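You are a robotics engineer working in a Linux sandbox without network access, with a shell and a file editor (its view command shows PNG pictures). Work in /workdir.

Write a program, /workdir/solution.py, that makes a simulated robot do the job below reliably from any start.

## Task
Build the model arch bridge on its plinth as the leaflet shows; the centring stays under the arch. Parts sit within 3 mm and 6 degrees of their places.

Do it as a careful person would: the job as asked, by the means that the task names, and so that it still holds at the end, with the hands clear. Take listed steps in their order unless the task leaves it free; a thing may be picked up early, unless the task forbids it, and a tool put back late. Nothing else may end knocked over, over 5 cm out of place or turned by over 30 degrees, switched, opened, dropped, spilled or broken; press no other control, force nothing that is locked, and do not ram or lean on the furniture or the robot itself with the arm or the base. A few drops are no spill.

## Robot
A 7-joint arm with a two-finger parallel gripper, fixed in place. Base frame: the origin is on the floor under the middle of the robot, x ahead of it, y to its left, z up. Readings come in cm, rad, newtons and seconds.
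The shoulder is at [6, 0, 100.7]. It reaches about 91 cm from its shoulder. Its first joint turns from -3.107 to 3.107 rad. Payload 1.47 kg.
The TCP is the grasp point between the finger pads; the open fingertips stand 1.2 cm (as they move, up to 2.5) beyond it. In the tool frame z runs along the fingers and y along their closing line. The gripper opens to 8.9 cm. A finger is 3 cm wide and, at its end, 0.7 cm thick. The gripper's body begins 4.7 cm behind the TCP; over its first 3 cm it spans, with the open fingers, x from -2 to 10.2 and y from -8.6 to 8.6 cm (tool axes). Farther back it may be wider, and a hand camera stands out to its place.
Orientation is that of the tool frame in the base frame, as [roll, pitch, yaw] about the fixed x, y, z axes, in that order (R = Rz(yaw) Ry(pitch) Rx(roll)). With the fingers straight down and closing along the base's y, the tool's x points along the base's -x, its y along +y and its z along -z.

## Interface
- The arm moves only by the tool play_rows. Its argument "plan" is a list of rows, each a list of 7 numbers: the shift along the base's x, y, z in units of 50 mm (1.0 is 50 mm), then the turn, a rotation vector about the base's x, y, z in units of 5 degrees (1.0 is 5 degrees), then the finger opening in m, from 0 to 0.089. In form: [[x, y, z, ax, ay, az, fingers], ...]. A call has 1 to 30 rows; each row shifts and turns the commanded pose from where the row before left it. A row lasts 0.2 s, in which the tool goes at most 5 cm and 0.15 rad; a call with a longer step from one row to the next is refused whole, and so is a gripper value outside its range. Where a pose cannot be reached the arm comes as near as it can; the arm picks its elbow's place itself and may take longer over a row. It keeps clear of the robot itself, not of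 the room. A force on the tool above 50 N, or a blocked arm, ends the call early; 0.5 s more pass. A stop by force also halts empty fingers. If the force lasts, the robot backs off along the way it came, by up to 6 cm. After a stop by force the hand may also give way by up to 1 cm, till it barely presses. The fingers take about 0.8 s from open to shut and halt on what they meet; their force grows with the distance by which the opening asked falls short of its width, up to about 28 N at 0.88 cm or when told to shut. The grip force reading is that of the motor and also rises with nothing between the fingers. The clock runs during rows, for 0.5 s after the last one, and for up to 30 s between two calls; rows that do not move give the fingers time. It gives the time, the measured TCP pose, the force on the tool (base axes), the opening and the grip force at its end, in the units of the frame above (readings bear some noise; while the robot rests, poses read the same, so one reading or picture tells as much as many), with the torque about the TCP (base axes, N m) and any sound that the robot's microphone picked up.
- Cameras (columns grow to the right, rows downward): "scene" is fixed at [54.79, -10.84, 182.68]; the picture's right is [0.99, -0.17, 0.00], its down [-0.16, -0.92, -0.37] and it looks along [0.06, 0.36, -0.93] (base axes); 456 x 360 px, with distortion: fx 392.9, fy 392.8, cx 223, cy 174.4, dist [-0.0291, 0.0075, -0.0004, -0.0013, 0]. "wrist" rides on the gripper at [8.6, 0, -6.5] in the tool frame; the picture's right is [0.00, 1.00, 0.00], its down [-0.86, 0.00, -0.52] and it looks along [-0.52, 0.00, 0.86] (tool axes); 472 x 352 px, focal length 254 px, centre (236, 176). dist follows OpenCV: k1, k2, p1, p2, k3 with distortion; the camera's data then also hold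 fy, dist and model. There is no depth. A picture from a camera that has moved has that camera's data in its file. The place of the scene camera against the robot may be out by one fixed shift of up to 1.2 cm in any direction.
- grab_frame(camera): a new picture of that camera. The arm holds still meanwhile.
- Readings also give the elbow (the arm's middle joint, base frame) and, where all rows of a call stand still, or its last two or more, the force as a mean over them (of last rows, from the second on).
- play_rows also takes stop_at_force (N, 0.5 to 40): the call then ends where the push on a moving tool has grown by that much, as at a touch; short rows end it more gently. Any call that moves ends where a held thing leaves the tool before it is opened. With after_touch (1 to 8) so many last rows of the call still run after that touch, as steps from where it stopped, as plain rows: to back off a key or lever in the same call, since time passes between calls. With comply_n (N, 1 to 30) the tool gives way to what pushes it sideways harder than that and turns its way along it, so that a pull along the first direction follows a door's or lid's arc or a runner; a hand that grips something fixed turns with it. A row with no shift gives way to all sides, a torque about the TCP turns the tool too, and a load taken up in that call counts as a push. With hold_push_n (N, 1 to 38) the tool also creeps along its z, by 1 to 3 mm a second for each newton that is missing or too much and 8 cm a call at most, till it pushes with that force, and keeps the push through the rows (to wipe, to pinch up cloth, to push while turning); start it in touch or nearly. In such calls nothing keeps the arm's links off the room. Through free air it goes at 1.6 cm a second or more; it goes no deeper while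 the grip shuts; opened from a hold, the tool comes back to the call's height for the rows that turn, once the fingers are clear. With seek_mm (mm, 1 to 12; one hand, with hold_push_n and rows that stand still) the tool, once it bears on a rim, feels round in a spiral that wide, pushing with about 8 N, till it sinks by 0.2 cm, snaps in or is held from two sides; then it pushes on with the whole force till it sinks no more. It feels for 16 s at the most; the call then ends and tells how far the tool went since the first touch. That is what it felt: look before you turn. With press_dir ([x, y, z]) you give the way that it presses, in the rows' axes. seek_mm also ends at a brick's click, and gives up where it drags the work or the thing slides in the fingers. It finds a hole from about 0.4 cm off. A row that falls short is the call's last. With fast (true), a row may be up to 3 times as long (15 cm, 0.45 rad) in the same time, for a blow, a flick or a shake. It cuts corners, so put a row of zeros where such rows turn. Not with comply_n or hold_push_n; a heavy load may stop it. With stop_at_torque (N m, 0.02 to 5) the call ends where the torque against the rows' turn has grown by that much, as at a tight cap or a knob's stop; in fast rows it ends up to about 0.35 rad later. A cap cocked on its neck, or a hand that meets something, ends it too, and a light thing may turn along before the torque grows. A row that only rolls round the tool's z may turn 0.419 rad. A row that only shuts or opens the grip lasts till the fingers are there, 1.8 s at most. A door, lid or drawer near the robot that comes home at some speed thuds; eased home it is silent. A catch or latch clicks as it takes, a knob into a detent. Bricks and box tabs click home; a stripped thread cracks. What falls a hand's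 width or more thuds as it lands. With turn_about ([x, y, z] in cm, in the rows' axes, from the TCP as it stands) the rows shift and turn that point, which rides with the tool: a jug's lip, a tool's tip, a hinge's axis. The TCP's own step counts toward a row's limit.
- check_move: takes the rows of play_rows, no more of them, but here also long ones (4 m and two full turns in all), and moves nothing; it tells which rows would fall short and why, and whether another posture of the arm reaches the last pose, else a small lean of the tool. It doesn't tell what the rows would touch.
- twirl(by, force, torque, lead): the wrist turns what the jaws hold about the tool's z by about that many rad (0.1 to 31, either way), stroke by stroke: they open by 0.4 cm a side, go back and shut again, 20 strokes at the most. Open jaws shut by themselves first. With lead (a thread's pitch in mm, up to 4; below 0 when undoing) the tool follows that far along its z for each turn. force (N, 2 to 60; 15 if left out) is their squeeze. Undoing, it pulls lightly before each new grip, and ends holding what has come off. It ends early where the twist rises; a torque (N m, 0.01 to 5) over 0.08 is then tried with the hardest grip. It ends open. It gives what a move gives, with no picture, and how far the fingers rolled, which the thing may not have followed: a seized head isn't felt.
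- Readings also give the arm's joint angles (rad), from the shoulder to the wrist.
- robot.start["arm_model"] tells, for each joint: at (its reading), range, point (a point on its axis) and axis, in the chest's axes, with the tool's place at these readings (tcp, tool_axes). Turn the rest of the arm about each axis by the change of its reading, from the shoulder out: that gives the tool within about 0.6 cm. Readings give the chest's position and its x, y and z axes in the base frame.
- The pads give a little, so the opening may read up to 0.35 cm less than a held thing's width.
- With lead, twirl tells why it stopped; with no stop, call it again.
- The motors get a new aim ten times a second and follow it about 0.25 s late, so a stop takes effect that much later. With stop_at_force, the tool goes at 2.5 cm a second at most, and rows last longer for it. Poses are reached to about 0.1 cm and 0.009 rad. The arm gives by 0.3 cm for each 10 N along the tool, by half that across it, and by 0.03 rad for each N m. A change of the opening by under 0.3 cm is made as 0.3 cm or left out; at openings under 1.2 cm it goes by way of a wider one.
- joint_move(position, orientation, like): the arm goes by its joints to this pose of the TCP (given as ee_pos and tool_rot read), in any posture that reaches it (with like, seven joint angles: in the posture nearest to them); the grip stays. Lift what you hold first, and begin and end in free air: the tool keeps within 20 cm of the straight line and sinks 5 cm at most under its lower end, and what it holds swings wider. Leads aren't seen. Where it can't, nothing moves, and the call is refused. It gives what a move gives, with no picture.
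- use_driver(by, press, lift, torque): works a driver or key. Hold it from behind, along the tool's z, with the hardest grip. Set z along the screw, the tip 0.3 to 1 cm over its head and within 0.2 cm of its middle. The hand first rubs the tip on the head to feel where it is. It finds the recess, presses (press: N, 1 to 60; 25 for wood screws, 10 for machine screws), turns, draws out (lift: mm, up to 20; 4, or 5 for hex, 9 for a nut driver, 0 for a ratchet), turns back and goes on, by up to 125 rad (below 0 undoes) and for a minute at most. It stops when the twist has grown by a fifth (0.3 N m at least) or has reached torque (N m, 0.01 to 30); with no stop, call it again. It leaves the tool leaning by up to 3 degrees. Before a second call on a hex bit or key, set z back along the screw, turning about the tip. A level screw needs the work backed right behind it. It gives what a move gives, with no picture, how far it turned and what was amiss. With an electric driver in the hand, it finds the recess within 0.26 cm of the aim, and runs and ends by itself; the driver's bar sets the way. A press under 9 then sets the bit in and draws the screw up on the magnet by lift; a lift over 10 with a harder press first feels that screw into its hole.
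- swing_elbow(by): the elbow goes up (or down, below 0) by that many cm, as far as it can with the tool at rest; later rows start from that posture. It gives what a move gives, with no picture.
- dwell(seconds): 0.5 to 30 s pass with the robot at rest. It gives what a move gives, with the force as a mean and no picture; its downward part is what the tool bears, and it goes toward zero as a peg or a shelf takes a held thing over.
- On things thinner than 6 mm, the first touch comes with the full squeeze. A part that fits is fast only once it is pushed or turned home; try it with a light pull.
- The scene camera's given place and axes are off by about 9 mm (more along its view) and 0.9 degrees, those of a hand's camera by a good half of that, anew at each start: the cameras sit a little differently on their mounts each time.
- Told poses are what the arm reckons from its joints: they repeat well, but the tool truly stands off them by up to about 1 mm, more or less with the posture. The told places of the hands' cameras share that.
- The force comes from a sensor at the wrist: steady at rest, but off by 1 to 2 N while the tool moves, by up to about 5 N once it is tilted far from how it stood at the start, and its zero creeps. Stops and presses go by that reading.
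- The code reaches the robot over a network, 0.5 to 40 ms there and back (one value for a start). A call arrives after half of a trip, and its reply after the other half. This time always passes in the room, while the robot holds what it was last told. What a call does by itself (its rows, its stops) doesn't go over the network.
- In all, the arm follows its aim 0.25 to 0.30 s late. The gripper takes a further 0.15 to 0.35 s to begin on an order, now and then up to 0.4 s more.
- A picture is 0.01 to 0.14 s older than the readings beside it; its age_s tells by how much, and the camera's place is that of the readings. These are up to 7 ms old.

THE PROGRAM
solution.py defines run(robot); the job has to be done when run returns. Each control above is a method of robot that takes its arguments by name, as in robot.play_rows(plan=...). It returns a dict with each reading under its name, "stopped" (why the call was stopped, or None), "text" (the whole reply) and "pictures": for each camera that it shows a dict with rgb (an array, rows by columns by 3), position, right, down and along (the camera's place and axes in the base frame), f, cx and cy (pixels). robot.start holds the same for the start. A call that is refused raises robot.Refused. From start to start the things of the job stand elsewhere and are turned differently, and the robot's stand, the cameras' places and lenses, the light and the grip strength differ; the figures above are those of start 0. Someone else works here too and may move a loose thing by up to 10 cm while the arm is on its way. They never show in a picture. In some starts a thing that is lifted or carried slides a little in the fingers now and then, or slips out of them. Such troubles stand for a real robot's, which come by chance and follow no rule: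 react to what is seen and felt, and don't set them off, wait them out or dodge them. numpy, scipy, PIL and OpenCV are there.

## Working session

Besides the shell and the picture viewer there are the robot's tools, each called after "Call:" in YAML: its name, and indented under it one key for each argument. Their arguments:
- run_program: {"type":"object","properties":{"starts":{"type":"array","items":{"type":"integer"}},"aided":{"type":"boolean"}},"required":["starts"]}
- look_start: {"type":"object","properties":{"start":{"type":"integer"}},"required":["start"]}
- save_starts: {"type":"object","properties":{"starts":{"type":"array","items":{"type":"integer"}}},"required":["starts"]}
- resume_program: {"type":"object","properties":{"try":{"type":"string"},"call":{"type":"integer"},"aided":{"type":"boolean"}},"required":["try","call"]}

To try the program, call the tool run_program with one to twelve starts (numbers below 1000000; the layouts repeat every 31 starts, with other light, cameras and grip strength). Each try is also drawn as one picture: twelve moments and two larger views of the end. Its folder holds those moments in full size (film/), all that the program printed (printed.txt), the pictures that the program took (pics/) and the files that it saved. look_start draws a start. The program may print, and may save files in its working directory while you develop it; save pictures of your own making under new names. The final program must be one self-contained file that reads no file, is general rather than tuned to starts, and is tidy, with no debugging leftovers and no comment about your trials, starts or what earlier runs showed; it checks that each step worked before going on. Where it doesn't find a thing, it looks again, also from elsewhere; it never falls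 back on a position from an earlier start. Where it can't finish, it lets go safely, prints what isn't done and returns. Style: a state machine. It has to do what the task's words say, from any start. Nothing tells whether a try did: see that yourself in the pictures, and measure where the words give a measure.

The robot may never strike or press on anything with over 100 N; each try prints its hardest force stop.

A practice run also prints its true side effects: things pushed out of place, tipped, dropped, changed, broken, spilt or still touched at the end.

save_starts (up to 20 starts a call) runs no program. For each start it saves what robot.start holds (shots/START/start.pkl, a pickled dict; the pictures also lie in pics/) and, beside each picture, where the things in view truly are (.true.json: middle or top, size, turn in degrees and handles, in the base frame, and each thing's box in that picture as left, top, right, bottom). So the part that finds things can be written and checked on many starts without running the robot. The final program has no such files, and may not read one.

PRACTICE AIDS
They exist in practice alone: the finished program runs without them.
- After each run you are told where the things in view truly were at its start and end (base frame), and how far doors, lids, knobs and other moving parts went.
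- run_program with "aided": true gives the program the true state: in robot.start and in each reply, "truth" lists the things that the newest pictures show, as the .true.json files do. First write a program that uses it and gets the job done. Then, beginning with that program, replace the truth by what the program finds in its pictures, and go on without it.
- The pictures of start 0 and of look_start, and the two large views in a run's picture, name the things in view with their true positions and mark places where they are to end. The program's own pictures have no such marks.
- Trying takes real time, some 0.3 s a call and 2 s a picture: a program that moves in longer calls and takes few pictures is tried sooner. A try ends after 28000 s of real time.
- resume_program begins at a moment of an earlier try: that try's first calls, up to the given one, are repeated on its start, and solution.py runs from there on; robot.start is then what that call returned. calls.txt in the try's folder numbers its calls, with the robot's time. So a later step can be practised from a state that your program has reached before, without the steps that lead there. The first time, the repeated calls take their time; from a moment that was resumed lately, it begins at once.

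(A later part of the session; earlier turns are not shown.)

```bash
cd /workdir && cat src/h_arm.py src/i_grips.py
```

```text
# ---------------------------------------------------------------- moving the arm

class Trouble(Exception):
    """A step has not worked."""


class NoWay(Trouble):
    """The arm can't get somewhere."""


class Arm:
    """The robot's controls, with the commanded pose kept in `aim`."""

    def __init__(self, robot):
        self.robot, self.kinematics, self.mount = robot, Kinematics(robot.start), Mount()
        self.reading, self.opening = robot.start, OPEN
        self.aim = self.measured
        self.held = self.last_picture = None

    @property
    def measured(self):
        return pose(self.reading["ee_pos"], Rotation.from_euler("xyz", self.reading["tool_rot"]).as_matrix())

    @property
    def joints(self):
        return np.array(self.reading["joint angles"], float)

    @property
    def width(self):
        return self.reading["grip_width"]

    @property
    def force(self):
        return np.array(self.reading["ft_force"], float)

    @property
    def moment(self):
        return np.array(self.reading["moment"], float)

    def note(self, reply, aim):
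        """Takes in a reply; true if the move has come to its aim."""
        self.reading = reply
        miss = difference(self.measured, aim)
        arrived = not reply["stopped"] and norm(miss[:3]) < 0.35 and norm(miss[3:]) < 0.03
        self.aim = aim if arrived else self.measured
        if not arrived: log("  not arrived", reply["stopped"], miss)
        return arrived

    def slide(self, goal, speed=8.0, touch=None):
        """Goes straight to the pose at that many cm a second, or till the push has grown by `touch` N."""
        step = difference(self.aim, goal)
        count = int(min(max(norm(step[:3]) / (0.2 * speed), norm(step[3:]) / 0.1), 29)) + 1
        row = [float(v) for v in np.r_[step[:3] / 5, step[3:] / (5 * DEG)] / count] + [self.opening / 100]
        guard = {} if touch is None else {"stop_at_force": touch}
        return self.note(self.robot.play_rows(plan=[row] * count, **guard), goal)

    def set_fingers(self, *openings):
        """Goes through the openings, the last of which is kept."""
        self.opening = float(min(openings[-1], OPEN))
        plan = [[0.0] * 6 + [float(min(opening, OPEN)) / 100] for opening in openings]
        self.note(self.robot.play_rows(plan=plan + plan[-1:]), self.aim)

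    def rest(self):
        self.note(self.robot.dwell(seconds=0.5), self.aim)

    def picture(self):
        self.rest()
        self.last_picture = self.robot.grab_frame(camera="wrist")["pictures"]["wrist"]
        view = View(self.last_picture, self.width, self.mount)
        log("picture", view)
        return view

    def path_is_free(self, first, last, obstacles, wanted):
        """Whether the path by the joints keeps that far from all things, or near its ends as far as they do."""
        part = np.linspace(0, 1, int(np.abs(last - first).max() / 0.025) + 4)
        postures = first + part[:, None] * (last - first)
        tools = self.kinematics.forward(postures)[0]
        places = tools[:, :3, 3]
        line = unit(places[-1] - places[0])
        nearest = places[0] + np.clip((places - places[0]) @ line, 0, norm(places[-1] - places[0]))[:, None] * line
        if norm(places - nearest).max() > 16 or places[:, 2].min() < places[[0, -1], 2].min() - 3.5:
            return False
        gone = np.r_[0, np.cumsum(norm(np.diff(places, axis=0)) + 10 * norm(np.diff(tools[:, :3, 0], axis=0)))]
        growth = 0.15 * np.maximum(np.array([gone, gone[-1] - gone]) - 3, 0) - 0.1
        solids = hand_solids(self.width, self.held)
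        for thing in obstacles:
            room = np.minimum(clearance(tools, solids, [thing]), arm_clearance(self.kinematics, postures, [thing]))
            if np.any(room < np.minimum(np.min(room[[0, -1], None] + growth, axis=0), wanted)):
                return False
        return True

    def routes(self, goal, posture):
        """Ways to the goal as lists of (pose, posture), the low and short ones first."""
        start, end = (self.aim, self.joints), (goal, posture)

        def stop_at(at, near):
            angles, strain = self.kinematics.best(at, near, 2.0)
            return [(at, angles[0])] if strain[0] < np.inf else []

        def over(stop, height, inwards):
            shift = Z * max(height - stop[0][2, 3], 0) + inwards * (self.kinematics.shoulder - stop[0][:3, 3]) * (X + Y)
            return stop_at(shifted(stop[0], shift), stop[1]) if norm(shift) > 1 else []

        def halfway(first, last):
            angles, ends = (first[1] + last[1]) / 2, np.array([first[0][:3, 3], last[0][:3, 3]])
            swung = self.kinematics.forward(angles)[0][0]
            return stop_at(pose(ends.mean(0), swung[:3, :3]), angles) if norm(ends.mean(0) - swung[:3, 3]) > 4 else []

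        yield [end]
        for inwards in (0.0, 0.15, 0.3):
            for height in min(self.aim[2, 3], goal[2, 3]) + np.array([3, 6, 9, 12, 16, 20, 26, 32]):
                up, down = over(start, height, inwards), over(end, height, inwards)
                middle = halfway((up or [start])[0], (down or [end])[0])
                for stops in [up, down, middle and up + middle + down, up and down and up + down]:
                    if stops:
                        yield stops + [end]

    def withdraw(self, obstacles, height):
        """Rises straight by the freest way till the hand and what it holds are above that height."""
        solids = hand_solids(self.width, self.held)
        rise = height - min(apply(self.aim, solid.corners)[:, 2].min() for solid, _ in solids)
        if rise < 0.3:
            return
        inwards, back = unit((self.kinematics.shoulder - self.aim[:3, 3]) * [1, 1, 0]), -self.aim[:3, 2]
        ways = np.array([Z + a * back + b * inwards for b in (0, 0.3, 0.8) for a in (0, 1, 4)])
        shifts = rise * ways / ways[:, 2:]
        ends = poses(self.aim[:3, 3] + shifts, np.tile(self.aim[:3, :3], (len(shifts), 1, 1)))
        room = np.array([np.sum(clearance([shifted(self.aim, part * shift) for part in np.linspace(0.1, 1, 10)],
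                                          solids, obstacles, 0.5)) for shift in shifts])
        cost = self.kinematics.best(ends)[1] / 20 + norm(shifts) / (20 * rise) - room
        if cost.min() == np.inf or not self.slide(ends[np.argmin(cost)], speed=2.5, touch=8):
            raise Trouble("the hand can't be drawn clear")

    def travel(self, goal, obstacles, like=None):
        """Goes by the joints to the pose, round the obstacles, ending in a posture like the one given."""
        near, pull = (self.joints, 0.08) if like is None else (like, 3.0)
        postures, strain = self.kinematics.best(goal, near, pull)
        if strain[0] == np.inf:
            raise NoWay("a pose is out of reach")
        for wanted, route in ((wanted, route) for wanted in (1.5, 0.5) for route in self.routes(goal, postures[0])):
            stops = [self.joints] + [angles for _, angles in route]
            if all(self.path_is_free(a, b, obstacles, wanted) for a, b in zip(stops, stops[1:])):
                break
        else:
            raise NoWay("no free way for the arm")
        if wanted < 1: log("  narrow route")
        for stop, angles in route:
            try:
                reply = self.robot.joint_move(
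                    position=[float(v) for v in stop[:3, 3]], like=[float(v) for v in angles],
                    orientation=[float(v) for v in Rotation.from_matrix(stop[:3, :3]).as_euler("xyz")])
            except self.robot.Refused as refusal:
                raise NoWay(f"the arm refused a move ({refusal})")
            if not self.note(reply, stop) and reply["stopped"]:
                raise Trouble(f"the arm was stopped ({reply['stopped']})")

    def look(self, target, distance, yaw, tilt, obstacles):
        """A picture of the target from the free viewpoint that comes nearest to the wish."""
        wishes = np.array([(a, b, c, d) for a in np.arange(-180, 180, 20) * DEG for b in np.arange(-45, 46, 15) * DEG
                           for c in (-0.35, 0, 0.35) for d in (1, 1.2, 1.5) if -35 * DEG < tilt + b < 65 * DEG])
        axes = about_z(yaw + wishes[:, 0]) @ about_y(-tilt - wishes[:, 1]) @ hand_turn(0)
        rays = np.einsum("nij,nj->ni", axes @ CAMERA[:3, :3], unit(np.outer(wishes[:, 2], X) - 0.1 * Y + Z))
        eyes = target - distance * wishes[:, 3:] * rays
        tools = poses(eyes - axes @ CAMERA[:3, 3], axes)
        postures, strain = self.kinematics.best(tools, self.joints)
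        wish = hand_turn(yaw, tilt) @ CAMERA[:3, :3] @ unit(Z - 0.1 * Y)
        cost = (3 * norm(rays - wish) + 0.4 * np.abs(wishes[:, 0]) + np.abs(wishes[:, 2]) + 2 * wishes[:, 3]
                + 0.5 * strain + 0.05 * np.abs(postures - self.joints).max(1))
        cost[clearance(tools, hand_solids(self.width, self.held), obstacles) < 2.5] = np.inf
        cost[arm_clearance(self.kinematics, postures, obstacles) < 2.5] = np.inf
        for thing in obstacles:
            if thing.distance(target) > 1:
                cost += 2 * thing.hides(target, eyes)
        for k in np.argsort(cost)[:6]:
            if cost[k] < np.inf:
                try:
                    self.travel(tools[k], obstacles)
                    return self.picture()
                except NoWay:
                    continue
        raise NoWay("no viewpoint can be reached")


# ---------------------------------------------------------------- choosing grips

SPARES = (1.8, 1.0)           # how much wider than a part the fingers open
STAND_OFF = 5.0               # the way in and out along the fingers
PAD = np.array([(x, 0, -z) for x in np.arange(-1.25, 1.3, 0.5) for z in np.arange(0.25, 3.3, 0.5)])


class Grips:
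    """Ways to hold a part: tool poses in its frame, with the width gripped, the middle of the contact and a cost."""

    def __init__(self, tools, widths, contacts, kinds, costs):
        self.tools, self.widths, self.contacts, self.kinds, self.costs = tools, widths, contacts, kinds, costs

    def columns(self):
        return self.tools, self.widths, self.contacts, self.kinds, self.costs

    def __getitem__(self, rows):
        return Grips(*(column[rows] for column in self.columns()))


def grips_across(shape, closing, width, through, penalty, least_area=3.2):
    """The grips that close along an axis, on faces `width` apart and evenly about the point `through`."""
    side = unit(np.cross(closing, Z if abs(closing[2]) < 0.9 else Y))
    angles = np.arange(36) * 10 * DEG
    axes = turn(np.outer(angles, closing)) @ np.array([side, closing, np.cross(side, closing)]).T
    step, reach = (0.35, 2.8) if shape.radius < 4 else (0.6, 6.6)
    offsets = np.array([(x, 0, z) for x in np.arange(-reach, reach + 0.1, step) for z in np.arange(-reach, 3.1, step)])
    kinds = np.repeat(np.arange(len(axes)), len(offsets))
    tips = (through + offsets @ axes.transpose(0, 2, 1)).reshape(-1, 3)
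    pads = tips[:, None] + PAD @ axes[kinds].transpose(0, 2, 1)
    bearing = np.min([np.clip(0.5 - shape.distance(pads + way * (width / 2 - 0.2) * closing) / 0.4, 0, 1)
                      for way in (-1, 1)], axis=0)
    areas, centres = 0.25 * bearing.sum(1), bearing @ PAD / (bearing.sum(1)[:, None] + 1e-9)
    rows = np.flatnonzero((areas > least_area) & (np.abs(centres[:, 0]) < 0.7) & (centres[:, 2] < -0.6))
    axes, tips, kinds = axes[kinds[rows]], tips[rows], kinds[rows]
    tools = poses(tips - fingertip(width) * axes[:, :, 2], axes)
    contacts = tips + np.einsum("nij,nj->ni", axes, centres[rows])
    costs = penalty + 2.5 * np.maximum(1 - areas[rows] / 7, 0) + 0.3 * np.abs(centres[rows, 0])
    both = Grips(np.concatenate([tools, tools @ pose(rotation=about_z(np.pi))]), np.full(2 * len(rows), width),
                 np.tile(contacts, (2, 1)), np.r_[kinds, kinds + 36], np.tile(costs, 2))
    room = np.min([clearance(both.tools @ pose(-back * Z), hand_solids(width + SPARES[1]), [Thing(shape, np.eye(4))])
                   for back in (-0.3, 2, 4)], axis=0)
    return both[room > 0.15]


@functools.lru_cache(maxsize=None)
def grips_for(shape):
    """All grips on a shape; those across its front and back come cheapest."""
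    pairs = [(Y, 2 * HALF, shape.middle, 0.0)]
    size = np.ptp(shape.corners, axis=0)
    if shape is PIER:
        column = shape.solids[0]
        pairs += [(X, np.ptp(column.corners[:, 0]), column.middle + 2 * Z, 0.2), (X, size[0], 1.4 * Z, 1.0)]
    else:
        pairs.append((Z, size[2], shape.middle, 0.5, 1.0 if shape is ROADWAY else 3.2))
    if shape in (STONE, KEYSTONE):
        pairs.append((X, size[0], shape.middle, 2.0, 1.5))
    sets = [grips_across(shape, *pair) for pair in pairs]
    for k, grips in enumerate(sets):
        grips.kinds += 100 * k
    grips = Grips(*map(np.concatenate, zip(*(grips.columns() for grips in sets))))
    if shape is ROADWAY:
        grips.costs += 3.0 * ~shows_a_hole(grips.tools)
    elif shape in (STONE, KEYSTONE):
        grips.costs += 0.6 * ~shows_two_faces(shape.solids[0], grips.tools)
    return grips


def shows_two_faces(solid, tools):
    """Whether the hand camera sees two faces of the solid in these grips, and so can tell how it is turned."""
    eyes = (tools @ CAMERA)[:, :3, 3]
    return np.sum(eyes @ solid.normals.T + solid.offsets > 0.12 * norm(eyes - solid.middle)[:, None], axis=1) > 1


def shows_a_hole(tools):
    """Whether the hand camera looks steeply down on one of the roadway's holes in these grips."""
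    cameras = tools @ CAMERA
    rays = unit(np.array([[-PEG_X, 0, 0.7], [PEG_X, 0, 0.7]]) - cameras[:, None, :3, 3])
    return np.any((np.sum(rays * cameras[:, None, :3, 2], 2) > np.cos(27 * DEG)) & (rays[..., 2] < -0.8), axis=1)


def access(kinematics, shape, at, grips, obstacles, least=0.15):
    """The cost (inf if it can't be done) of taking or leaving a part at a pose by each grip, and the opening for it.

    The shut hand goes straight up and down, the open one along its fingers.  `at` may be one pose for each grip.
    """
    tools = at @ grips.tools
    levers = np.einsum("...ij,...j->...i", at[..., :2, :3], grips.contacts - shape.balance)
    tilts = np.arccos(np.clip(-tools[:, 2, 2], -1, 1))
    costs = np.where(tilts < 82 * DEG, tilts ** 2 + shape.volume * norm(levers) / 700, np.inf) + grips.costs / 2
    openings = grips.widths.copy()

    def room_along(rows, opening, steps):
        room = np.ones(len(rows))
        for step in steps:
            left = room > least
            room[left] = np.minimum(room[left], clearance(step(tools[rows[left]]), hand_solids(opening), obstacles, 1.0))
        return np.where(room > least, 4 * np.maximum(0.65 - room, 0) ** 2 + 0.3 * (1 - room), np.inf)

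    rising = [functools.partial(shifted, shift=rise * Z) for rise in (0, 1, 3)]
    backing = [lambda t, back=back: t @ pose(-back * Z) for back in (0, 1.5, 3, STAND_OFF)]
    for width in np.unique(grips.widths):
        rows = np.flatnonzero((grips.widths == width) & (costs < np.inf))
        costs[rows] += room_along(rows, width, rising)
        rows = rows[costs[rows] < np.inf]
        options = [room_along(rows, width + spare, backing) + 0.8 * k for k, spare in enumerate(SPARES)]
        costs[rows] += np.min(options, axis=0)
        openings[rows] += np.take(SPARES, np.argmin(options, axis=0))
    for step in (rising[0], rising[-1], backing[-1]):
        rows = np.flatnonzero(costs < np.inf)
        postures, strains = kinematics.best(step(tools[rows]))
        costs[rows] += np.where(arm_clearance(kinematics, postures, obstacles) > 0.8, strains / 5, np.inf)
    return costs, openings
```

```bash
cd /workdir && cat src/j_bench.py src/k_plan.py
```

```text
# ---------------------------------------------------------------- keeping track of the parts

PLINTH_VIEWS = [(0, 0, 29, -10, 0), (0, 0, 29, -60, 30), (0, 0, 29, -90, -15), (0, 0, 29, -170, -10), (0, 0, 29, 120, 40)]
SIDE_VIEWS = [(-29, 0, 36, -170, 0), (29, 0, 34, -160, 0), (29, 0, 38, -90, 0), (29, 0, 36, -20, 15),
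              (-29, 0, 34, -20, 5), (-29, 0, 38, -90, 0)]
EVERYWHERE = ((-48, 48), (-21, 28))
SLIDES = [(0, 0, 0), (0, 0.6, 0), (0, 1.2, 0), (0.6, 0, 0), (-0.6, 0, 0), (0.5, 0.5, 0), (-0.5, 0.5, 0),
          (0, 0.3, 0.15), (0, 0.3, -0.15), (0, 0.3, 0.3), (0, 0.3, -0.3)]
PIER_SET_IN = 0.3             # a pier is set down this far short of the end of the pocket, and then slid there


class Bench:
    """Where the site and the parts are."""

    def __init__(self, arm):
        self.arm, self.site, self.parts = arm, np.eye(4), []
        self.lost, self.newest = [], None

    def fixed(self, *shapes):
        return [Thing(shape, self.site) for shape in shapes or (BOARD, DESK_TOP, PLINTH, LEAFLET)]

    def missing(self):
        counts = {shape: count - sum(part.shape is shape for part in self.parts) for shape, count in KIT.items()}
        return {shape: count for shape, count in counts.items() if count}

    def obstacles(self, but=None):
        unseen = self.fixed(UNSEEN) if sum(self.missing().values()) > (self.arm.held is not None) else []
        return self.fixed() + self.fixed(DESK_THINGS) + unseen + [part for part in self.parts if part is not but]

    def part_in(self, slot):
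        """The part that sits well in the slot, if any; more is asked of the one that has just been set."""
        for part in self.parts:
            limits = (0.22, 4 * DEG) if part is self.newest else (0.29, 5.5 * DEG)
            if part.shape is slot.shape and np.all(np.less(slot.miss(self.site, part), limits)):
                return part
        return None

    def built(self):
        return [part for part in map(self.part_in, SLOTS) if part]

    def fitted(self, slot, target):
        """The pose to let a part down to, given the parts that are there."""
        along = self.site[:3, 0]
        if slot.shape is PIER:
            return shifted(target, -PIER_SET_IN * target[:3, 0])
        piers = [part for part in self.built() if part.shape is PIER]
        if slot.shape is ROADWAY:
            left, right = (apply(pier.at, (PEG_X - PIER_X, 0, PIER_TOP)) for pier in piers)
            way = unit(right - left) * np.sign(target[:3, 0] @ along)
            return pose((left + right) / 2, turn(np.cross(target[:3, 0], way)) @ target[:3, :3])
        between = np.mean([pier.at[:3, 3] for pier in piers], axis=0) - self.site[:3, 3]
        outwards = np.sign((target[:3, 3] - self.site[:3, 3]) @ along) * (slot.shape is STONE)
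        return shifted(target, (between @ along + 0.04 * outwards) * along)

    def look(self, x, y, distance, yaw, tilt, z=1.0, obstacles=None):
        """A picture of a place of the site frame, with the camera on the side `yaw` (degrees) if it can be."""
        heading = np.arctan2(self.site[1, 0], self.site[0, 0])
        return self.arm.look(apply(self.site, (x, y, z)), distance, heading + yaw * DEG, tilt * DEG,
                             obstacles or self.obstacles())

    def find_site(self, scene_picture, side):
        """Finds the plinth, and from its looks how the hand camera sits; gives the pictures taken."""
        shoulder, mount = self.arm.kinematics.shoulder, self.arm.mount
        self.site, score = guess_site([scene_picture], shoulder)
        if score < 0.15:
            raise Trouble("the scene camera doesn't show the board")
        views = [self.look(0, -2, 46, side, 0, obstacles=self.fixed(UNSURE))]
        guess, score = guess_site([self.arm.last_picture], shoulder)
        plinth = Thing(PLINTH, guess)
        fit([plinth], views, reaches=(10, 7, 5, 3, 2), spread=(2, 2, 2, 0.01, 0.01, 0.1))
        log("overview", score, agreement(plinth, views))
        if agreement(plinth, views)[0] < 0.6:
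            raise Trouble("the hand camera doesn't show the plinth")
        self.site = plinth.at
        views += [self.look(*wish) for wish in PLINTH_VIEWS]
        ray, results = unit(self.site[:3, 3] - views[0].camera[:3, 3]), []
        for depth in (0, -1.2, 1.2, -2.4, 2.4, -3.6, 3.6):
            plinth.at, mount.correction = shifted(self.site, depth * ray), np.eye(4)
            for view in views:
                view.slack = np.zeros(6)
            fit([plinth], views, reaches=(12, 9, 6, 4, 3, 2, 1.5), slack=ARM_NOISE, calibrate=True)
            results.append((agreement(plinth, views)[0], plinth.at, mount.correction, [view.slack for view in views]))
        score, self.site, mount.correction, slacks = max(results, key=lambda result: result[0])
        log("site", [round(r[0], 2) for r in results], self.site[:3, 3], difference(np.eye(4), mount.correction))
        if score < 0.65:
            raise Trouble("the pictures of the plinth don't agree")
        for view, slack in zip(views, slacks):
            view.slack = slack
        return views

    def showing(self, part, views, share=0.4):
        others = [other for other in self.parts if other is not part] + self.fixed(LEAFLET)
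        return [view for view in views if view.shows(apply(part.at, part.shape.core), others).mean() > share]

    def refit(self, part, views, spread=(0.3, 0.06), reaches=(6, 4, 2.5, 1.5)):
        """The part as the views show it, and how well they do (None if they show too little of it)."""
        seen, views = Thing(part.shape, part.at), self.showing(part, views)
        others = [other for other in self.parts if other is not part] + self.fixed(PLINTH, LEAFLET)
        if not views:
            return seen, None
        fit([seen], views, others, reaches=reaches, spread=spread)
        score, marks = agreement(seen, views, others)
        return seen, score if marks > 25 else None

    def forget(self, part):
        self.parts.remove(part)
        self.lost.append(part)

    def update(self, views, least=LIKELY):
        """Measures the parts that the views show, and forgets those that aren't where they were."""
        for part in list(self.parts):
            seen, score = self.refit(part, views)
            if score is not None: log("  refit", part.shape.name, score, difference(part.at, seen.at))
            if score is not None and score < least:
                self.forget(part)
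            elif score is not None and len(self.showing(part, views)) > 1:
                part.at = seen.at

    def find_missing(self, views, region, seed):
        """Searches the views for the missing parts; each find has to hold its own in a second, closer search."""
        def search(count, region, hints, seed):
            return find_parts(shape, count, views, self.site, self.fixed(), self.parts, region, hints, seed)

        for shape, count in self.missing().items():
            hints = [part.at for part in self.lost if part.shape is shape]
            hints += [self.site @ slot.ways[0] for slot in SLOTS if slot.shape is shape]
            for part in search(count, region, hints, seed):
                x, y, _ = apply(inverse(self.site), part.middle)
                self.parts += search(1, ((x - 2, x + 2.1), (y - 2, y + 2.1)), [part.at], seed + 1)
                log("found", self.parts[-1])
        if not self.missing():
            self.lost = []

    def steady(self, view, held=None, slack=2 * ARM_NOISE):
        """Corrects the view's pose by what it shows of the plinth and of the parts on it."""
        landmarks = self.fixed(PLINTH) + [Thing(part.shape, part.at) for part in self.built()]
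        others = [part for part in self.parts if part not in self.built()]
        others += [Thing(held.shape, view.hand @ held.at)] if held else []
        fit(landmarks, [view], others, reaches=(4, 2.5, 1.5), spread=FIXED, slack=slack)
        log("  steady", view.slack, [round(agreement(t, [view], landmarks + others)[0], 2) for t in landmarks])

    def measure_held(self, view, turning=None):
        """Finds how the held part sits in the fingers.

        It has most likely stayed put; else it has slid and turned between the pads, or been `turning` as they shut.
        """
        held, hand, others = self.arm.held, view.hand, self.parts + self.fixed(PLINTH)

        def tried(at, spread):
            part = Thing(held.shape, hand @ at)
            fit([part], [view], others, reaches=(8, 5, 3, 2, 1.5), spread=spread, axes=hand[:3, :3])
            return agreement(part, [view], others)[0], inverse(hand) @ part.at

        stayed = tried(held.at, (0.1, 0.1, 0.1, 0.01, 0.02, 0.01))
        rivals = [(stayed[0] + 0.05, stayed[1])]
        if turning is not None:
            rivals += [tried(nudged(held.at, part * difference(held.at, turning)), (0.4, 0.1))
                       for part in np.linspace(0, 1, 7)]
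        elif stayed[0] < 0.88:
            centre = apply(held.at, held.shape.middle) * [0, 0, 1]
            for x, z, angle in SLIDES:
                slid = pose(centre + (x, 0, z), about_y(angle)) @ pose(-centre) @ held.at
                rivals.append(tried(slid, (0.4, 0.1, 0.4, 0.01, 0.08, 0.01)))
        score, at = max(rivals, key=lambda rival: rival[0])
        log("  held", [round(r[0], 2) for r in rivals], difference(held.at, at))
        if score < 0.45:
            raise Trouble(f"the {held.shape.name} isn't seen in the fingers")
        held.at = at


# ---------------------------------------------------------------- choosing what to do next

class Taking:
    """For each grip on a part: the cost of taking it so, the opening, and the tool's pose in the part's frame.

    Where the arm can't bring the fingers square to the part they come `askew`, and turn it as they shut.
    """

    def __init__(self, kinematics, part, obstacles):
        self.part, self.grips = part, grips_for(part.shape)
        self.costs, self.openings = access(kinematics, part.shape, part.at, self.grips, obstacles)
        self.tools, self.askew = self.grips.tools.copy(), self.costs.min() == np.inf
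        for angle in np.array([10, -10, 20, -20, 30, -30, 40, -40]) * DEG if self.askew else ():
            pivots, swivel = apply(part.at, self.grips.contacts), about_z(angle)
            at = poses(pivots + (part.at[:3, 3] - pivots) @ swivel.T, [swivel @ part.at[:3, :3]] * len(pivots))
            costs = access(kinematics, part.shape, at, self.grips, obstacles)[0] + 6 * abs(angle)
            tools = at @ self.grips.tools
            rows = np.flatnonzero((costs < self.costs) & (np.abs(tools[:, 2, 1]) < 0.3))
            for back in (0, 2, STAND_OFF):
                rows = rows[clearance(tools[rows] @ pose(-back * Z), hand_solids(OPEN), obstacles + [part]) > 0.3]
            self.costs[rows], self.openings[rows], self.tools[rows] = costs[rows], OPEN, inverse(part.at) @ tools[rows]


class Move:
    """Taking a part by one of its grips to a slot, or (with no slot) to a free spot on the board."""

    def __init__(self, taking, k, target, slot=None):
        self.part, self.askew, self.target, self.slot = taking.part, taking.askew, target, slot
        self.grip, self.tool, self.opening = taking.grips[[k]], taking.tools[k], taking.openings[k]


def varied(grips, costs, each):
    """The rows of the cheapest grips of each kind."""
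    rows = leaders(-costs, grips.kinds, each)
    return rows[costs[rows] < np.inf]


class Planner:
    """Chooses the parts, their grips and where they go."""

    def __init__(self, bench):
        self.bench, self.kinematics, self.failed = bench, bench.arm.kinematics, []

    def taking(self, part):
        """The ways to take the part; those like one that has failed there cost more."""
        taking = Taking(self.kinematics, part, self.bench.obstacles(but=part))
        for tool in self.failed:
            apart = part.at @ taking.tools - tool
            taking.costs += 1.5 * (norm(apart[:, :3, :3]).max(1) < 0.3) * (norm(apart[:, :3, 3]) < 3)
        return taking

    def leaving(self, slot, obstacles=None):
        """Each grip's cost for leaving a part in the slot (by default, when its turn has come), and the part's pose."""
        site = self.bench.site
        obstacles = obstacles or self.bench.fixed() + [Thing(s.shape, site @ s.ways[0]) for s in SLOTS
                                                       if s.step < slot.step]
        targets = site @ np.array(slot.ways)
        costs = np.array([access(self.kinematics, slot.shape, at, grips_for(slot.shape), obstacles)[0]
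                          for at in targets])
        return costs.min(0), targets[costs.argmin(0)]

    def free_spots(self, shape, obstacles):
        """Poses in which the shape can lie free on the board within easy reach, and a cost for each."""
        site = self.bench.site
        things = [thing for thing in obstacles if thing.shape not in (BOARD, DESK_TOP)]
        places = np.array([(x, y, 1.2) for x in np.arange(-30, 31, 2) for y in np.arange(-13, 8, 2)])
        rims = [BOARD_X[1] - np.abs(places[:, 0]), places[:, 1] - BOARD_Y[0], BOARD_Y[1] - places[:, 1]]
        room = np.min([thing.distance(apply(site, places)) for thing in things] + rims, axis=0)
        reach = norm(apply(site, places) - self.kinematics.shoulder)
        worth = np.minimum(room, shape.radius + 3) - 0.12 * np.abs(reach - 55)
        chosen = leaders(worth, np.round(places[:, :2] / 9) @ [100, 1], 1)[:5]
        turns = (about_z(np.arange(12) * 30 * DEG)[:, None] @ shape.resting_turns(18 * DEG)).reshape(-1, 3, 3)
        turns, middles = np.tile(turns, (len(chosen), 1, 1)), np.repeat(places[chosen], len(turns), 0)
        origins = middles - turns @ shape.middle
        origins[:, 2] = -np.min(turns[:, 2] @ shape.corners.T, axis=1)
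        spots = site @ poses(origins, turns)
        corners = shape.corners @ turns.transpose(0, 2, 1) + origins[:, None]
        on_board = np.all(within(corners[..., 0], BOARD_X) & within(corners[..., 1], BOARD_Y), axis=1)
        room = clearance(spots, [(solid, 0.0) for solid in shape.solids], things)
        keep = on_board & (room > 1.0)
        return spots[keep], 0.3 * (3 - room[keep]) + 0.5 * (turns[keep, 2, 2] < 0.9)

    def at_spots(self, shape, spots, grips, obstacles):
        """The cost of each grip (columns) at each spot (rows)."""
        count = len(grips.costs)
        at, rows = np.repeat(spots, count, 0), np.tile(np.arange(count), len(spots))
        return access(self.kinematics, shape, at, grips[rows], obstacles)[0].reshape(len(spots), count)

    def best_spot(self, part, grips, costs):
        """The free spot from which the part can best go on to its slot, and which of the grips takes it there."""
        shape, obstacles = part.shape, self.bench.obstacles(but=part)
        spots, totals = self.free_spots(shape, obstacles)
        if not len(spots) or not len(costs):
            return None, None
        down = self.at_spots(shape, spots, grips, obstacles) + costs
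        totals = totals + down.min(1) + norm(spots[:, :3, 3] - part.middle) / 80
        totals += 20 * np.array([same_place(part, Thing(shape, at), 3) for at in spots])
        rows = np.flatnonzero(totals < np.inf)
        if not len(rows):
            return None, None
        slot = min((slot for slot in SLOTS if slot.shape is shape), key=lambda s: self.bench.part_in(s) is not None)
        leaving = self.leaving(slot)[0]
        nexts = varied(grips_for(shape), leaving, 3)[:60]
        up = self.at_spots(shape, spots[rows], grips_for(shape)[nexts], obstacles) + leaving[nexts]
        totals[rows] += np.minimum(up.min(1, initial=np.inf), 15 + 5 * np.abs(spots[rows, 2, 1]))
        best = np.argmin(totals)
        log("best spot", totals[best], down[best].min())
        return spots[best], np.argmin(down[best])

    def to_a_spot(self, taking):
        rows = varied(taking.grips, taking.costs, 2)[:120]
        spot, k = self.best_spot(taking.part, taking.grips[rows], taking.costs[rows])
        return None if spot is None else Move(taking, rows[k], spot)

    def aside(self, parts):
        """A move that takes the first of the parts that can be taken out of the way."""
        for part in parts:
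            move = self.to_a_spot(self.taking(part))
            if move:
                return move
        raise Trouble("no part can be reached")

    def next_move(self):
        """The next move, or None when the bridge stands."""
        bench = self.bench
        empty = [slot for slot in SLOTS if not bench.part_in(slot)]
        if not empty:
            return None
        step, shape = empty[0].step, empty[0].shape
        early = [bench.part_in(slot) for slot in SLOTS if slot.step > step and slot not in empty]
        loose = [part for part in bench.parts if part not in bench.built()]
        plinth = bench.fixed(PLINTH)[0]
        astray = [part for part in loose if plinth.distance(part.middle * [1, 1, 0] + bench.site[2, 3] * Z) < 0.5]
        in_the_way = sorted(early + astray, key=lambda part: -part.middle[2])
        if early or any(part.shape is not shape for part in astray):
            return self.aside(in_the_way)
        slots = [slot for slot in empty if slot.shape is shape]
        parts = in_the_way[:1] or [part for part in loose if part.shape is shape]
        takings, leavings = [self.taking(part) for part in parts], [self.leaving(slot)[0] for slot in slots]
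        table = np.array([[min(np.min(taking.costs + leaving), 8 + taking.costs.min(), 30) for leaving in leavings]
                          for taking in takings]) + [0 if slot.step == step else 100 for slot in slots]
        log("table", [slot.name for slot in slots], table.tolist())
        for i, j in sorted(zip(*linear_sum_assignment(table)), key=lambda pair: table[pair]):
            if slots[j].step == step:
                taking, (costs, targets) = takings[i], self.leaving(slots[j], bench.obstacles(but=parts[i]))
                k = np.argmin(taking.costs + costs)
                if not taking.askew and taking.costs[k] + costs[k] < 12 + taking.costs.min():
                    return Move(taking, k, targets[k], slots[j])
                move = self.to_a_spot(taking) if costs.min() < np.inf else None
                if move:
                    return move
        return self.aside(self.hindering(parts, [slot for slot in slots if slot.step == step], loose))

    def hindering(self, parts, slots, loose):
        """The loose parts that keep the hand from the parts or from their slots, the nearest first."""
        bench = self.bench
        others = [part for part in loose if part not in parts]
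        fixed = [thing for thing in bench.obstacles() if thing not in loose]
        places = [part.middle for part in parts if self.taking(part).costs.min() == np.inf
                  and Taking(self.kinematics, part, fixed).costs.min() < np.inf]
        places += [apply(bench.site @ slot.ways[0], slot.shape.middle) for slot in slots
                   if self.leaving(slot, fixed + others)[0].min() == np.inf]
        return sorted(others, key=lambda part: part.distance(np.array(places)).min())[:3] if places else []
```

```bash
cd /workdir && cat src/m_job.py; cat rec.py; cat ed.py; cat lib.py
```

```text
# ---------------------------------------------------------------- the job

MOST_TROUBLES, MOST_MOVES = 20, 45
SQUEEZE = 1.3                 # the fingers are told to shut this much further than a part is wide
CLEAR = 13.5                  # a height over the board that no part reaches
SEATED = 0.25                 # a part that bears this close over its place has gone in


class Job:
    """A state machine: each state is a method that returns the next one, or raises Trouble."""

    def __init__(self, robot):
        self.robot, self.arm = robot, Arm(robot)
        self.bench = Bench(self.arm)
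        self.planner = Planner(self.bench)
        self.troubles = self.moves = self.doubts = 0
        self.plinth_views = []
        self.move = None          # the move under way
        self.focus = None         # the last place of work
        self.seat = None          # the tool's pose with the held part in its place

    def run(self):
        state = self.locate
        while state:
            try:
                log("STATE", state.__name__, self.arm.reading["time_s"])
                state = state()
            except Trouble as trouble:
                print(f"{state.__name__}: {trouble}")
                log("TROUBLE", trouble)
                self.troubles += 1
                if state == self.give_up:
                    state = None
                elif self.troubles > MOST_TROUBLES:
                    state = self.give_up
                elif state != self.locate:
                    state = self.recover
        undone = [slot.name for slot in SLOTS if not self.bench.part_in(slot)]
        print("Not done: " + ", ".join(undone) if undone else "The bridge stands.")

    def locate(self):
        """Finds the plinth."""
        picture = (self.robot.grab_frame(camera="scene") if self.troubles else self.robot.start)["pictures"]["scene"]
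        self.plinth_views = self.bench.find_site(picture, -90 + (0, 40, -40)[self.troubles % 3])
        return self.survey

    def survey(self):
        """Looks over the whole board, and from other sides again till all parts are found."""
        bench, self.focus = self.bench, None
        for attempt, turn_by in enumerate((0, 35, -35, 70)):
            wishes = SIDE_VIEWS + ([] if self.plinth_views else PLINTH_VIEWS)
            views, self.plinth_views = self.plinth_views, []
            views += [bench.look(x, y + turn_by / 10, distance, yaw + turn_by, tilt)
                      for x, y, distance, yaw, tilt in wishes]
            bench.update(views)
            for seed in range(3):
                bench.find_missing(views, EVERYWHERE, 10 * attempt + 2 * seed)
            if not bench.missing():
                return self.choose
        print("Not found: " + ", ".join(shape.name for shape in bench.missing()))
        return self.give_up

    def inspect(self):
        """Measures the parts round the last place of work, and looks for any that aren't where they were."""
        bench = self.bench
        x, y, z = apply(inverse(bench.site), self.focus)
        views = [bench.look(x, y, 24, yaw, tilt, z) for yaw, tilt in ((-60, -15), (-20, 15))]
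        for view in views:
            bench.steady(view, slack=ARM_NOISE)
        bench.update(views)
        if bench.missing():
            views += [bench.look(x, y, 34, yaw, tilt) for yaw, tilt in ((-60, 25), (-100, 0), (-160, 0))]
            bench.update(views)
            for seed in range(2):
                bench.find_missing(views, ((x - 18, x + 18), (max(y - 18, -21), min(y + 18, 28))), 2 * seed)
        log("misses", self.bench)
        return self.survey if bench.missing() else self.choose

    def choose(self):
        """Picks the next part and its grip."""
        self.move, self.moves = self.planner.next_move(), self.moves + 1
        if self.move is None:
            return self.check
        log("MOVE", self.move)
        self.focus = self.move.part.middle
        return self.approach if self.moves < MOST_MOVES else self.give_up

    def approach(self):
        """Brings the open fingers to the part, measuring it on the way."""
        arm, bench, move = self.arm, self.bench, self.move
        part, obstacles = move.part, bench.obstacles()
        arm.set_fingers(move.opening)
        backs = np.arange(STAND_OFF, 11.1, 1.5)
        tools = part.at @ move.tool @ np.array([pose(-back * Z) for back in backs])
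        free = (clearance(tools, hand_solids(move.opening), obstacles) > 0.3) & (arm.kinematics.best(tools)[1] < np.inf)
        self.planner.failed.append(part.at @ move.tool)
        arm.travel(tools[max(np.argmin(np.r_[free, False]) - 1, 0)], obstacles,
                   arm.kinematics.best(part.at @ move.tool, arm.joints)[0][0])
        for back in (STAND_OFF - 1, 0):
            view = arm.picture()
            seen, score = bench.refit(part, [view], spread=(0.15, 0.02))
            bench.update([view], least=0.45 - 0.2 * self.doubts)
            if part in bench.parts and score is not None and score < 0.7 - 0.15 * self.doubts:
                bench.forget(part)
            if bench.missing():
                self.doubts += 1
                raise Trouble("a part is no longer where it was")
            part.at = seen.at
            log("  part", part, score)
            if not arm.slide(part.at @ move.tool @ pose(-back * Z), speed=2.5 if back else 1.5, touch=4):
                raise Trouble(f"the fingers don't get to the {part.shape.name}")
        return self.take

    def take(self):
        """Shuts the fingers on the part and lifts it."""
        arm, bench, move = self.arm, self.bench, self.move
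        shape, width = move.part.shape, move.grip.widths[0]
        arm.set_fingers(width - SQUEEZE)
        log("  width", arm.width, arm.reading["grip_force"], arm.force)
        if not -0.65 < arm.width - width < (2.6 if move.askew else 0.3):
            raise Trouble(f"the fingers haven't closed properly on the {shape.name}")
        self.planner.failed.pop()
        self.doubts = 0
        bench.forget(move.part)
        arm.held = Thing(shape, inverse(move.tool))
        if not arm.slide(shifted(arm.aim, 3 * Z), speed=3):
            raise Trouble(f"the {shape.name} doesn't come up")
        bench.measure_held(arm.picture(), turning=inverse(move.grip.tools[0]) if move.askew else None)
        return self.line_up if move.slot else self.put_aside

    def held_grip(self):
        """The grip as it has been measured."""
        grip, tool = self.move.grip, inverse(self.arm.held.at)
        contact = apply(tool @ inverse(grip.tools[0]), grip.contacts)
        return Grips(tool[None], np.array([self.arm.width]), contact, grip.kinds, grip.costs)

    def can_leave(self, target):
        """Whether the part, held as it is now, can be left at that pose; notes how far to open there."""
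        costs, openings = access(self.arm.kinematics, self.arm.held.shape, target, self.held_grip(),
                                 self.bench.obstacles(), least=0.04)
        log("  access", costs, openings)
        if costs[0] < np.inf:
            self.move.opening = openings[0]
        return costs[0] < np.inf

    def line_up(self):
        """Carries the part to just over its slot, and sets it true there by what the hand camera shows."""
        arm, bench, slot = self.arm, self.bench, self.move.slot
        held, obstacles, target = arm.held, bench.obstacles(), bench.fitted(slot, self.move.target)
        if not self.can_leave(target):
            return self.put_aside
        hover, slack = shifted(target, slot.hover * Z), np.zeros(6)
        posture = arm.kinematics.best(target @ inverse(held.at), arm.joints)[0][0]
        beside = shifted(hover @ inverse(held.at), -4.5 * bench.site[:3, 1])
        if clearance(beside, hand_solids(arm.width, held), obstacles)[0] > 1:
            arm.travel(beside, obstacles, posture)
            view = self.view_of_held(slack, 2 * ARM_NOISE)
            slack = view.slack
            if not arm.slide(view.tool @ inverse(view.hand) @ hover @ inverse(held.at), speed=4, touch=6):
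                raise Trouble("the way to the bridge is blocked")
        else:
            arm.travel(hover @ inverse(held.at), obstacles, posture)
        self.focus = apply(target, held.shape.middle)
        foot = held.shape.middle * [1, 1, 0]
        for _ in range(4):
            view = self.view_of_held(slack, ARM_NOISE / 2)
            miss = difference(view.hand @ held.at, hover)
            log("  hover miss", miss, difference(arm.aim, view.tool))
            if norm(miss[3:]) < 0.012 and norm(miss[:3]) < 0.4:
                arm.slide(shifted(arm.aim, apply(hover, foot) - apply(view.hand @ held.at, foot)), speed=2)
                break
            arm.slide(view.tool @ inverse(view.hand) @ hover @ inverse(held.at), speed=3)
        self.seat = shifted(arm.aim, -slot.hover * Z)
        self.move.target = slot.nearest(bench.site, target)
        return self.lower if self.can_leave(target) else self.put_aside

    def view_of_held(self, slack, spread):
        """A picture, placed by the plinth in it, in which the held part has been measured."""
        view = self.arm.picture()
        self.check_hold()
        view.slack = slack
        self.bench.steady(view, self.arm.held, spread)
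        self.bench.measure_held(view)
        return view

    def check_hold(self):
        if self.arm.width < self.arm.opening + SQUEEZE / 3:
            raise Trouble(f"the {self.arm.held.shape.name} has slipped out")

    def lower(self):
        """Lets the part down till it bears; where it catches on something, tries again a little to the side."""
        arm, shape = self.arm, self.arm.held.shape
        for attempt in range(7):
            arm.rest()
            unloaded = arm.force, arm.moment
            if arm.aim[2, 3] - self.seat[2, 3] < 1.5 or arm.slide(shifted(self.seat, 1.1 * Z), speed=1.2, touch=3):
                arm.slide(shifted(self.seat, -0.5 * Z), speed=0.5, touch=3)
            self.check_hold()
            gap = arm.measured[2, 3] - self.seat[2, 3]
            log("  gap", gap, (arm.force - unloaded[0]) @ self.bench.site[:3, :3], arm.moment - unloaded[1])
            if gap < SEATED:
                break
            shift = self.way_off(unloaded, gap)
            before = arm.held.at
            arm.slide(shifted(arm.aim, 0.6 * Z), speed=2)
            self.bench.measure_held(arm.picture())
            if not same_place(Thing(shape, before), arm.held, 0.25):
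                arm.slide(shifted(arm.aim, (self.seat[2, 3] + self.move.slot.hover - arm.aim[2, 3]) * Z), speed=3)
                raise Trouble(f"the {shape.name} has slid in the fingers")
            arm.held.at, self.seat = before, shifted(self.seat, shift)
            arm.slide(shifted(self.seat, (gap + 0.4) * Z), speed=2)
        else:
            raise Trouble(f"the {shape.name} doesn't go into its place")
        if shape is PIER:
            arm.slide(shifted(arm.aim, (PIER_SET_IN + 0.13) * self.move.target[:3, 0]), speed=0.6)
            arm.rest()
            log("  pushed", (arm.force - unloaded[0]) @ self.bench.site[:3, :3])
        return self.release

    def way_off(self, unloaded, gap):
        """Presses the caught part on lightly, and gives a small shift away from what it bears on."""
        arm, axes = self.arm, self.bench.site[:3, :3]
        arm.slide(shifted(arm.aim, -0.2 * Z), speed=1)
        arm.rest()
        force, moment = arm.force - unloaded[0], arm.moment - unloaded[1]
        foot = apply(arm.aim @ arm.held.at, arm.held.shape.middle * [1, 1, 0])
        arm_of_force = arm.aim[:3, 3] + 100 * np.cross(force, moment) / (force @ force + 0.1) - foot
        contact = (arm_of_force - force * arm_of_force[2] / max(force[2], 1)) @ axes
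        log("  caught", force @ axes, contact)
        if arm.held.shape in (PIER, CENTRING):
            axis = 0 if gap > 1.2 else 1
            return -0.08 * np.sign(contact[axis]) * axes[:, axis]
        return 0.1 * unit(force * [1, 1, 0])

    def put_aside(self):
        """Sets the held part down at a free spot on the board."""
        arm, bench, move = self.arm, self.bench, self.move
        if move.slot or not self.can_leave(move.target):
            part = Thing(arm.held.shape, arm.aim @ arm.held.at)
            spot = self.planner.best_spot(part, self.held_grip(), np.zeros(1))[0]
            move.slot, move.target = None, move.part.at if spot is None else spot
            if not self.can_leave(move.target):
                raise Trouble(f"there is no room to set the {part.shape.name} down")
        self.seat = move.target @ inverse(arm.held.at)
        arm.travel(shifted(self.seat, 3 * Z), bench.obstacles(), arm.kinematics.best(self.seat, arm.joints)[0][0])
        self.focus = apply(move.target, arm.held.shape.middle)
        arm.slide(shifted(self.seat, -1.2 * Z), speed=1, touch=3)
        self.check_hold()
        log("  gap", arm.measured[2, 3] - self.seat[2, 3])
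        return self.release

    def release(self):
        """Opens the fingers and draws them back."""
        arm, bench, move = self.arm, self.bench, self.move
        bench.newest = Thing(arm.held.shape, move.target)
        bench.parts.append(bench.newest)
        arm.set_fingers(move.opening)
        arm.held = None
        if not arm.slide(arm.aim @ pose(-STAND_OFF * Z), speed=2.5, touch=5):
            raise Trouble("the fingers don't come free")
        return self.inspect

    def recover(self):
        """Gets the hand clear, finds out whether it still holds the part, and has things looked over."""
        arm, bench = self.arm, self.bench
        arm.rest()
        gripping = arm.width > arm.opening + SQUEEZE / 3
        if arm.held and not gripping:
            self.focus = np.r_[apply(arm.aim @ arm.held.at, arm.held.shape.middle)[:2], bench.site[2, 3] + 3]
            arm.held = None
        elif gripping and not arm.held:
            arm.set_fingers(self.move.opening)
        arm.withdraw(bench.fixed() + bench.parts, bench.site[2, 3] + CLEAR)
        if arm.held:
            return self.put_aside
        return self.survey if self.focus is None or len(self.planner.failed) % 3 == 2 else self.inspect

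    def check(self):
        """Looks the finished bridge over, with the hand well clear of it."""
        bench = self.bench
        views = [bench.look(0, 0, 30, yaw, -15, 6) for yaw in (-45, -90, -135)]
        for view in views:
            bench.steady(view, slack=ARM_NOISE)
        bench.newest = None
        bench.update(views)
        log("misses", self.bench)
        if bench.missing():
            return self.survey
        return None if len(bench.built()) == len(SLOTS) else self.choose

    def give_up(self):
        """Sets down what is still held, straight under the hand, and draws the hand clear."""
        arm, bench = self.arm, self.bench
        if arm.held:
            arm.slide(shifted(arm.aim, (bench.site[2, 3] + DESK - arm.aim[2, 3]) * Z), speed=2.5, touch=3)
            arm.set_fingers(arm.width + SPARES[1])
            arm.held = None
        if self.move:
            arm.withdraw(bench.fixed() + bench.parts, bench.site[2, 3] + CLEAR + 3)
        return None


def run(robot):
    Job(robot).run()
# rec.py <run dir> <idx...> : overlays what the program believed AFTER each picture (state at the next one) -> v/rec.png
from lib import *
NAMES={s.name:s for s in KIT}
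def load_rec(d):
    r=pickle.load(open(f'/workdir/runs/{d}/rec.pkl','rb'))
    for x in r['rec']: x['pic']['rgb']=cv2.imdecode(x['pic']['rgb'],1)
    return r
def view_of(x):
    m=Mount(); m.correction=x['mount']; return View(x['pic'],x['g'],m)
def things_of(x,v):
    t=[Thing(NAMES[n],a) for n,a in x['parts']]+[Thing(PLINTH,x['site'])]
    if x['held']: t.append(Thing(NAMES[x['held'][0]],v.hand@x['held'][1]))
    return t
def sheet(ims,cols,out='v/rec.png'):
    while len(ims)%cols: ims.append(ims[0]*0)
    cv2.imwrite(out,np.vstack([np.hstack(ims[i:i+cols]) for i in range(0,len(ims),cols)]))
if __name__=='__main__':
    r=load_rec(sys.argv[1])['rec']; ims=[]
    ids=[a for a in sys.argv[2:] if not a.startswith('-')]
    k=1.5 if len(ids)<=4 else 1
    for a in ids:
        i=int(a); v=view_of(r[i]); x=r[min(i+1,len(r)-1)] if '-n' in sys.argv else r[i]
        im=draw(v,[] if '-p' in sys.argv else things_of(x,v),k); cv2.putText(im,a,(5,20),0,.7,(0,255,255),2); ims.append(im)
    sheet(ims,2 if len(ims)<=4 else 3)
def sub(path, old, new):
    path='/workdir/src/'+path+'.py'; s=open(path).read()
    assert s.count(old)==1,(path,old[:60],s.count(old))
    open(path,'w').write(s.replace(old,new))
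def between(path,a,b,new):
    path='/workdir/src/'+path+'.py'; s=open(path).read(); assert s.count(a)==1,(a,s.count(a)); i=s.index(a); j=s.index(b,i+1) if b else len(s)
    open(path,'w').write(s[:i]+new+s[j:])
import glob,pickle,time,sys,json
def log(*a): pass
for _f in sorted(glob.glob('/workdir/src/[a-y]_*.py')): exec(compile(open(_f).read(),_f,'exec'))
np.set_printoptions(precision=2,suppress=True,linewidth=170)
def P(x,y,z,yaw): return pose((x,y,z),turn(Z*yaw*DEG))
def desc(p): return f"{p[:3,3].round(2)} {Rotation.from_matrix(p[:3,:3]).as_euler('xyz',degrees=True).round(1)}"
def draw(view,things,k=2,others=()):
    im=cv2.resize(view.colour.clip(0,255).astype('uint8')[:,:,::-1],None,fx=k,fy=k,interpolation=cv2.INTER_CUBIC)
    for t in things:
        m=Marks(t,view,list(things)+list(others),2.0)
        for p,o,c in zip(m.pixels,m.offsets,m.contrast):
            cv2.circle(im,tuple(((p+.5)*k-.5).round().astype(int)),1,(255,0,0) if c>2.5 and abs(o)<1 else (0,0,255),-1)
    return np.ascontiguousarray(im[::-1,::-1])
```

```bash
cd /workdir && ls runs | tail -12 && for s in 21 11 4 0 6 2; do echo == $s; grep -n -E "STATE (check|survey)|TROUBLE|JUDGE" runs/011_start$s/log.txt | cut -c1-150 | head -14; done; grep -n -A22 "STATE check" runs/011_start21/log.txt | cut -c1-260 | head -50
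```

```text
009_start42
009_start43
009_start44
010_start11
010_start21
010_start4
011_start0
011_start11
011_start2
011_start21
011_start4
011_start6
== 21
10:STATE survey 29.100 [real 57 cpu 7 call 18]
97:TROUBLE the pier doesn't go into its place
487:STATE check 718.800 [real 1729 cpu 162 call 432]
504:STATE survey 728.200 [real 1749 cpu 165 call 441]
579:JUDGE worst 1.1
== 11
10:STATE survey 29.500 [real 56 cpu 7 call 18]
425:STATE check 600.600 [real 1431 cpu 140 call 357]
441:JUDGE worst 2.9
== 4
10:STATE survey 29.900 [real 59 cpu 7 call 18]
416:STATE check 599.400 [real 1399 cpu 144 call 341]
433:JUDGE worst 1.5
== 0
10:STATE survey 29.000 [real 57 cpu 7 call 18]
355:TROUBLE the arm was stopped (the held thing left the tool; the commanded pose is now the measured one)
566:STATE check 805.900 [real 1879 cpu 191 call 465]
583:JUDGE worst 1.5
== 6
10:STATE survey 30.200 [real 58 cpu 7 call 18]
288:TROUBLE a part is no longer where it was
641:TROUBLE a part is no longer where it was
643:STATE survey 931.400 [real 2068 cpu 209 call 502]
830:STATE check 1189.100 [real 2578 cpu 243 call 662]
847:JUDGE worst 2.1
== 2
10:STATE survey 29.100 [real 57 cpu 7 call 18]
439:STATE check 660.500 [real 1526 cpu 150 call 375]
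456:TROUBLE no part can be reached
467:TROUBLE no part can be reached
478:TROUBLE no part can be reached
489:TROUBLE no part can be reached
500:TROUBLE no part can be reached
511:TROUBLE no part can be reached
522:TROUBLE no part can be reached
533:TROUBLE no part can be reached
544:TROUBLE no part can be reached
555:TROUBLE no part can be reached
566:TROUBLE no part can be reached
577:TROUBLE no part can be reached
487:STATE check 718.800 [real 1729 cpu 162 call 432]
488-picture #90 call435 cam[  9.4 -22.8  22.4]
489-picture #91 call438 cam[  0.4 -24.1  23.4]
490-picture #92 call441 cam[-11.4 -21.8  22.4]
491-  steady [ 0.029  0.044  0.015  0.001 -0.001 -0.   ] [0.93, 0.86, 0.68, 0.48, 0.97, 0.75, 0.75, 0.44, 0.56, 0.85]
492-  steady [ 0.068  0.041 -0.014  0.    -0.001 -0.001] [0.92, 0.86, 0.83, 0.44, 0.56, 0.86, 0.68, 0.53, 0.54, 0.93]
493-  steady [ 0.064  0.042  0.01   0.    -0.001 -0.   ] [0.9, 0.88, 0.83, 0.81, 0.6, 0.85, 0.7, 0.46, 0.55, 0.82]
494-  refit pier 0.892 [-0.01   0.033 -0.018  0.006 -0.001  0.001]
495-  refit pier 0.908 [ 0.088  0.012 -0.007  0.004 -0.01  -0.004]
496-  refit centring 0.804 [-0.186 -0.163 -0.035 -0.029  0.016  0.001]
497-  refit arch stone 0.660 [-0.05  -0.041 -0.057 -0.007  0.004 -0.003]
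498-  refit arch stone 0.766 [-0.061  0.076  0.078  0.033 -0.004  0.031]
499-  refit arch stone 0.451 [ 0.096 -0.042 -0.084  0.021 -0.011 -0.026]
500-  refit arch stone 0.559 [ 0.1   -0.028  0.018 -0.005 -0.032 -0.017]
501-  refit keystone 0.820 [-0.048  0.021 -0.029  0.007 -0.012  0.012]
502-  refit roadway 0.791 [-0.092 -0.079 -0.222 -0.08   0.082  0.002]
503-misses left pier[-0.3 -0.5  0.3]0.6 right pier[ 0.7 -0.9  0.2]0.4 centring[-0.4 -1.5  0.2]1.9 left lower stone[-0.5 -0.3  0.1]1.1 right lower stone[-0.4 -0.4  0.2]2.8 left upper stone[0.3 0.3 0.5]1.8 keystone[ 0.   0.  -0.3]0.8 roadway[ 0.2 -0.2 -2.3]6.3
504-STATE survey 728.200 [real 1749 cpu 165 call 441]
505-picture #93 call444 cam[-43.5  -3.   33.5]
506-picture #94 call447 cam[16.  -5.1 31.7]
507-picture #95 call450 cam[ 29.4 -15.6  35.3]
508-picture #96 call453 cam[34.9  0.4 36.3]
509-picture #97 call456 cam[-18.3  -3.4  32.8]
```

```bash
cd /workdir && python rec.py 011_start21 90 91 92 89 -p && cp v/rec.png v/a.png && python rec.py 011_start21 90 91 92 89 && cp v/rec.png v/b.png
```

```text
(no output)
```

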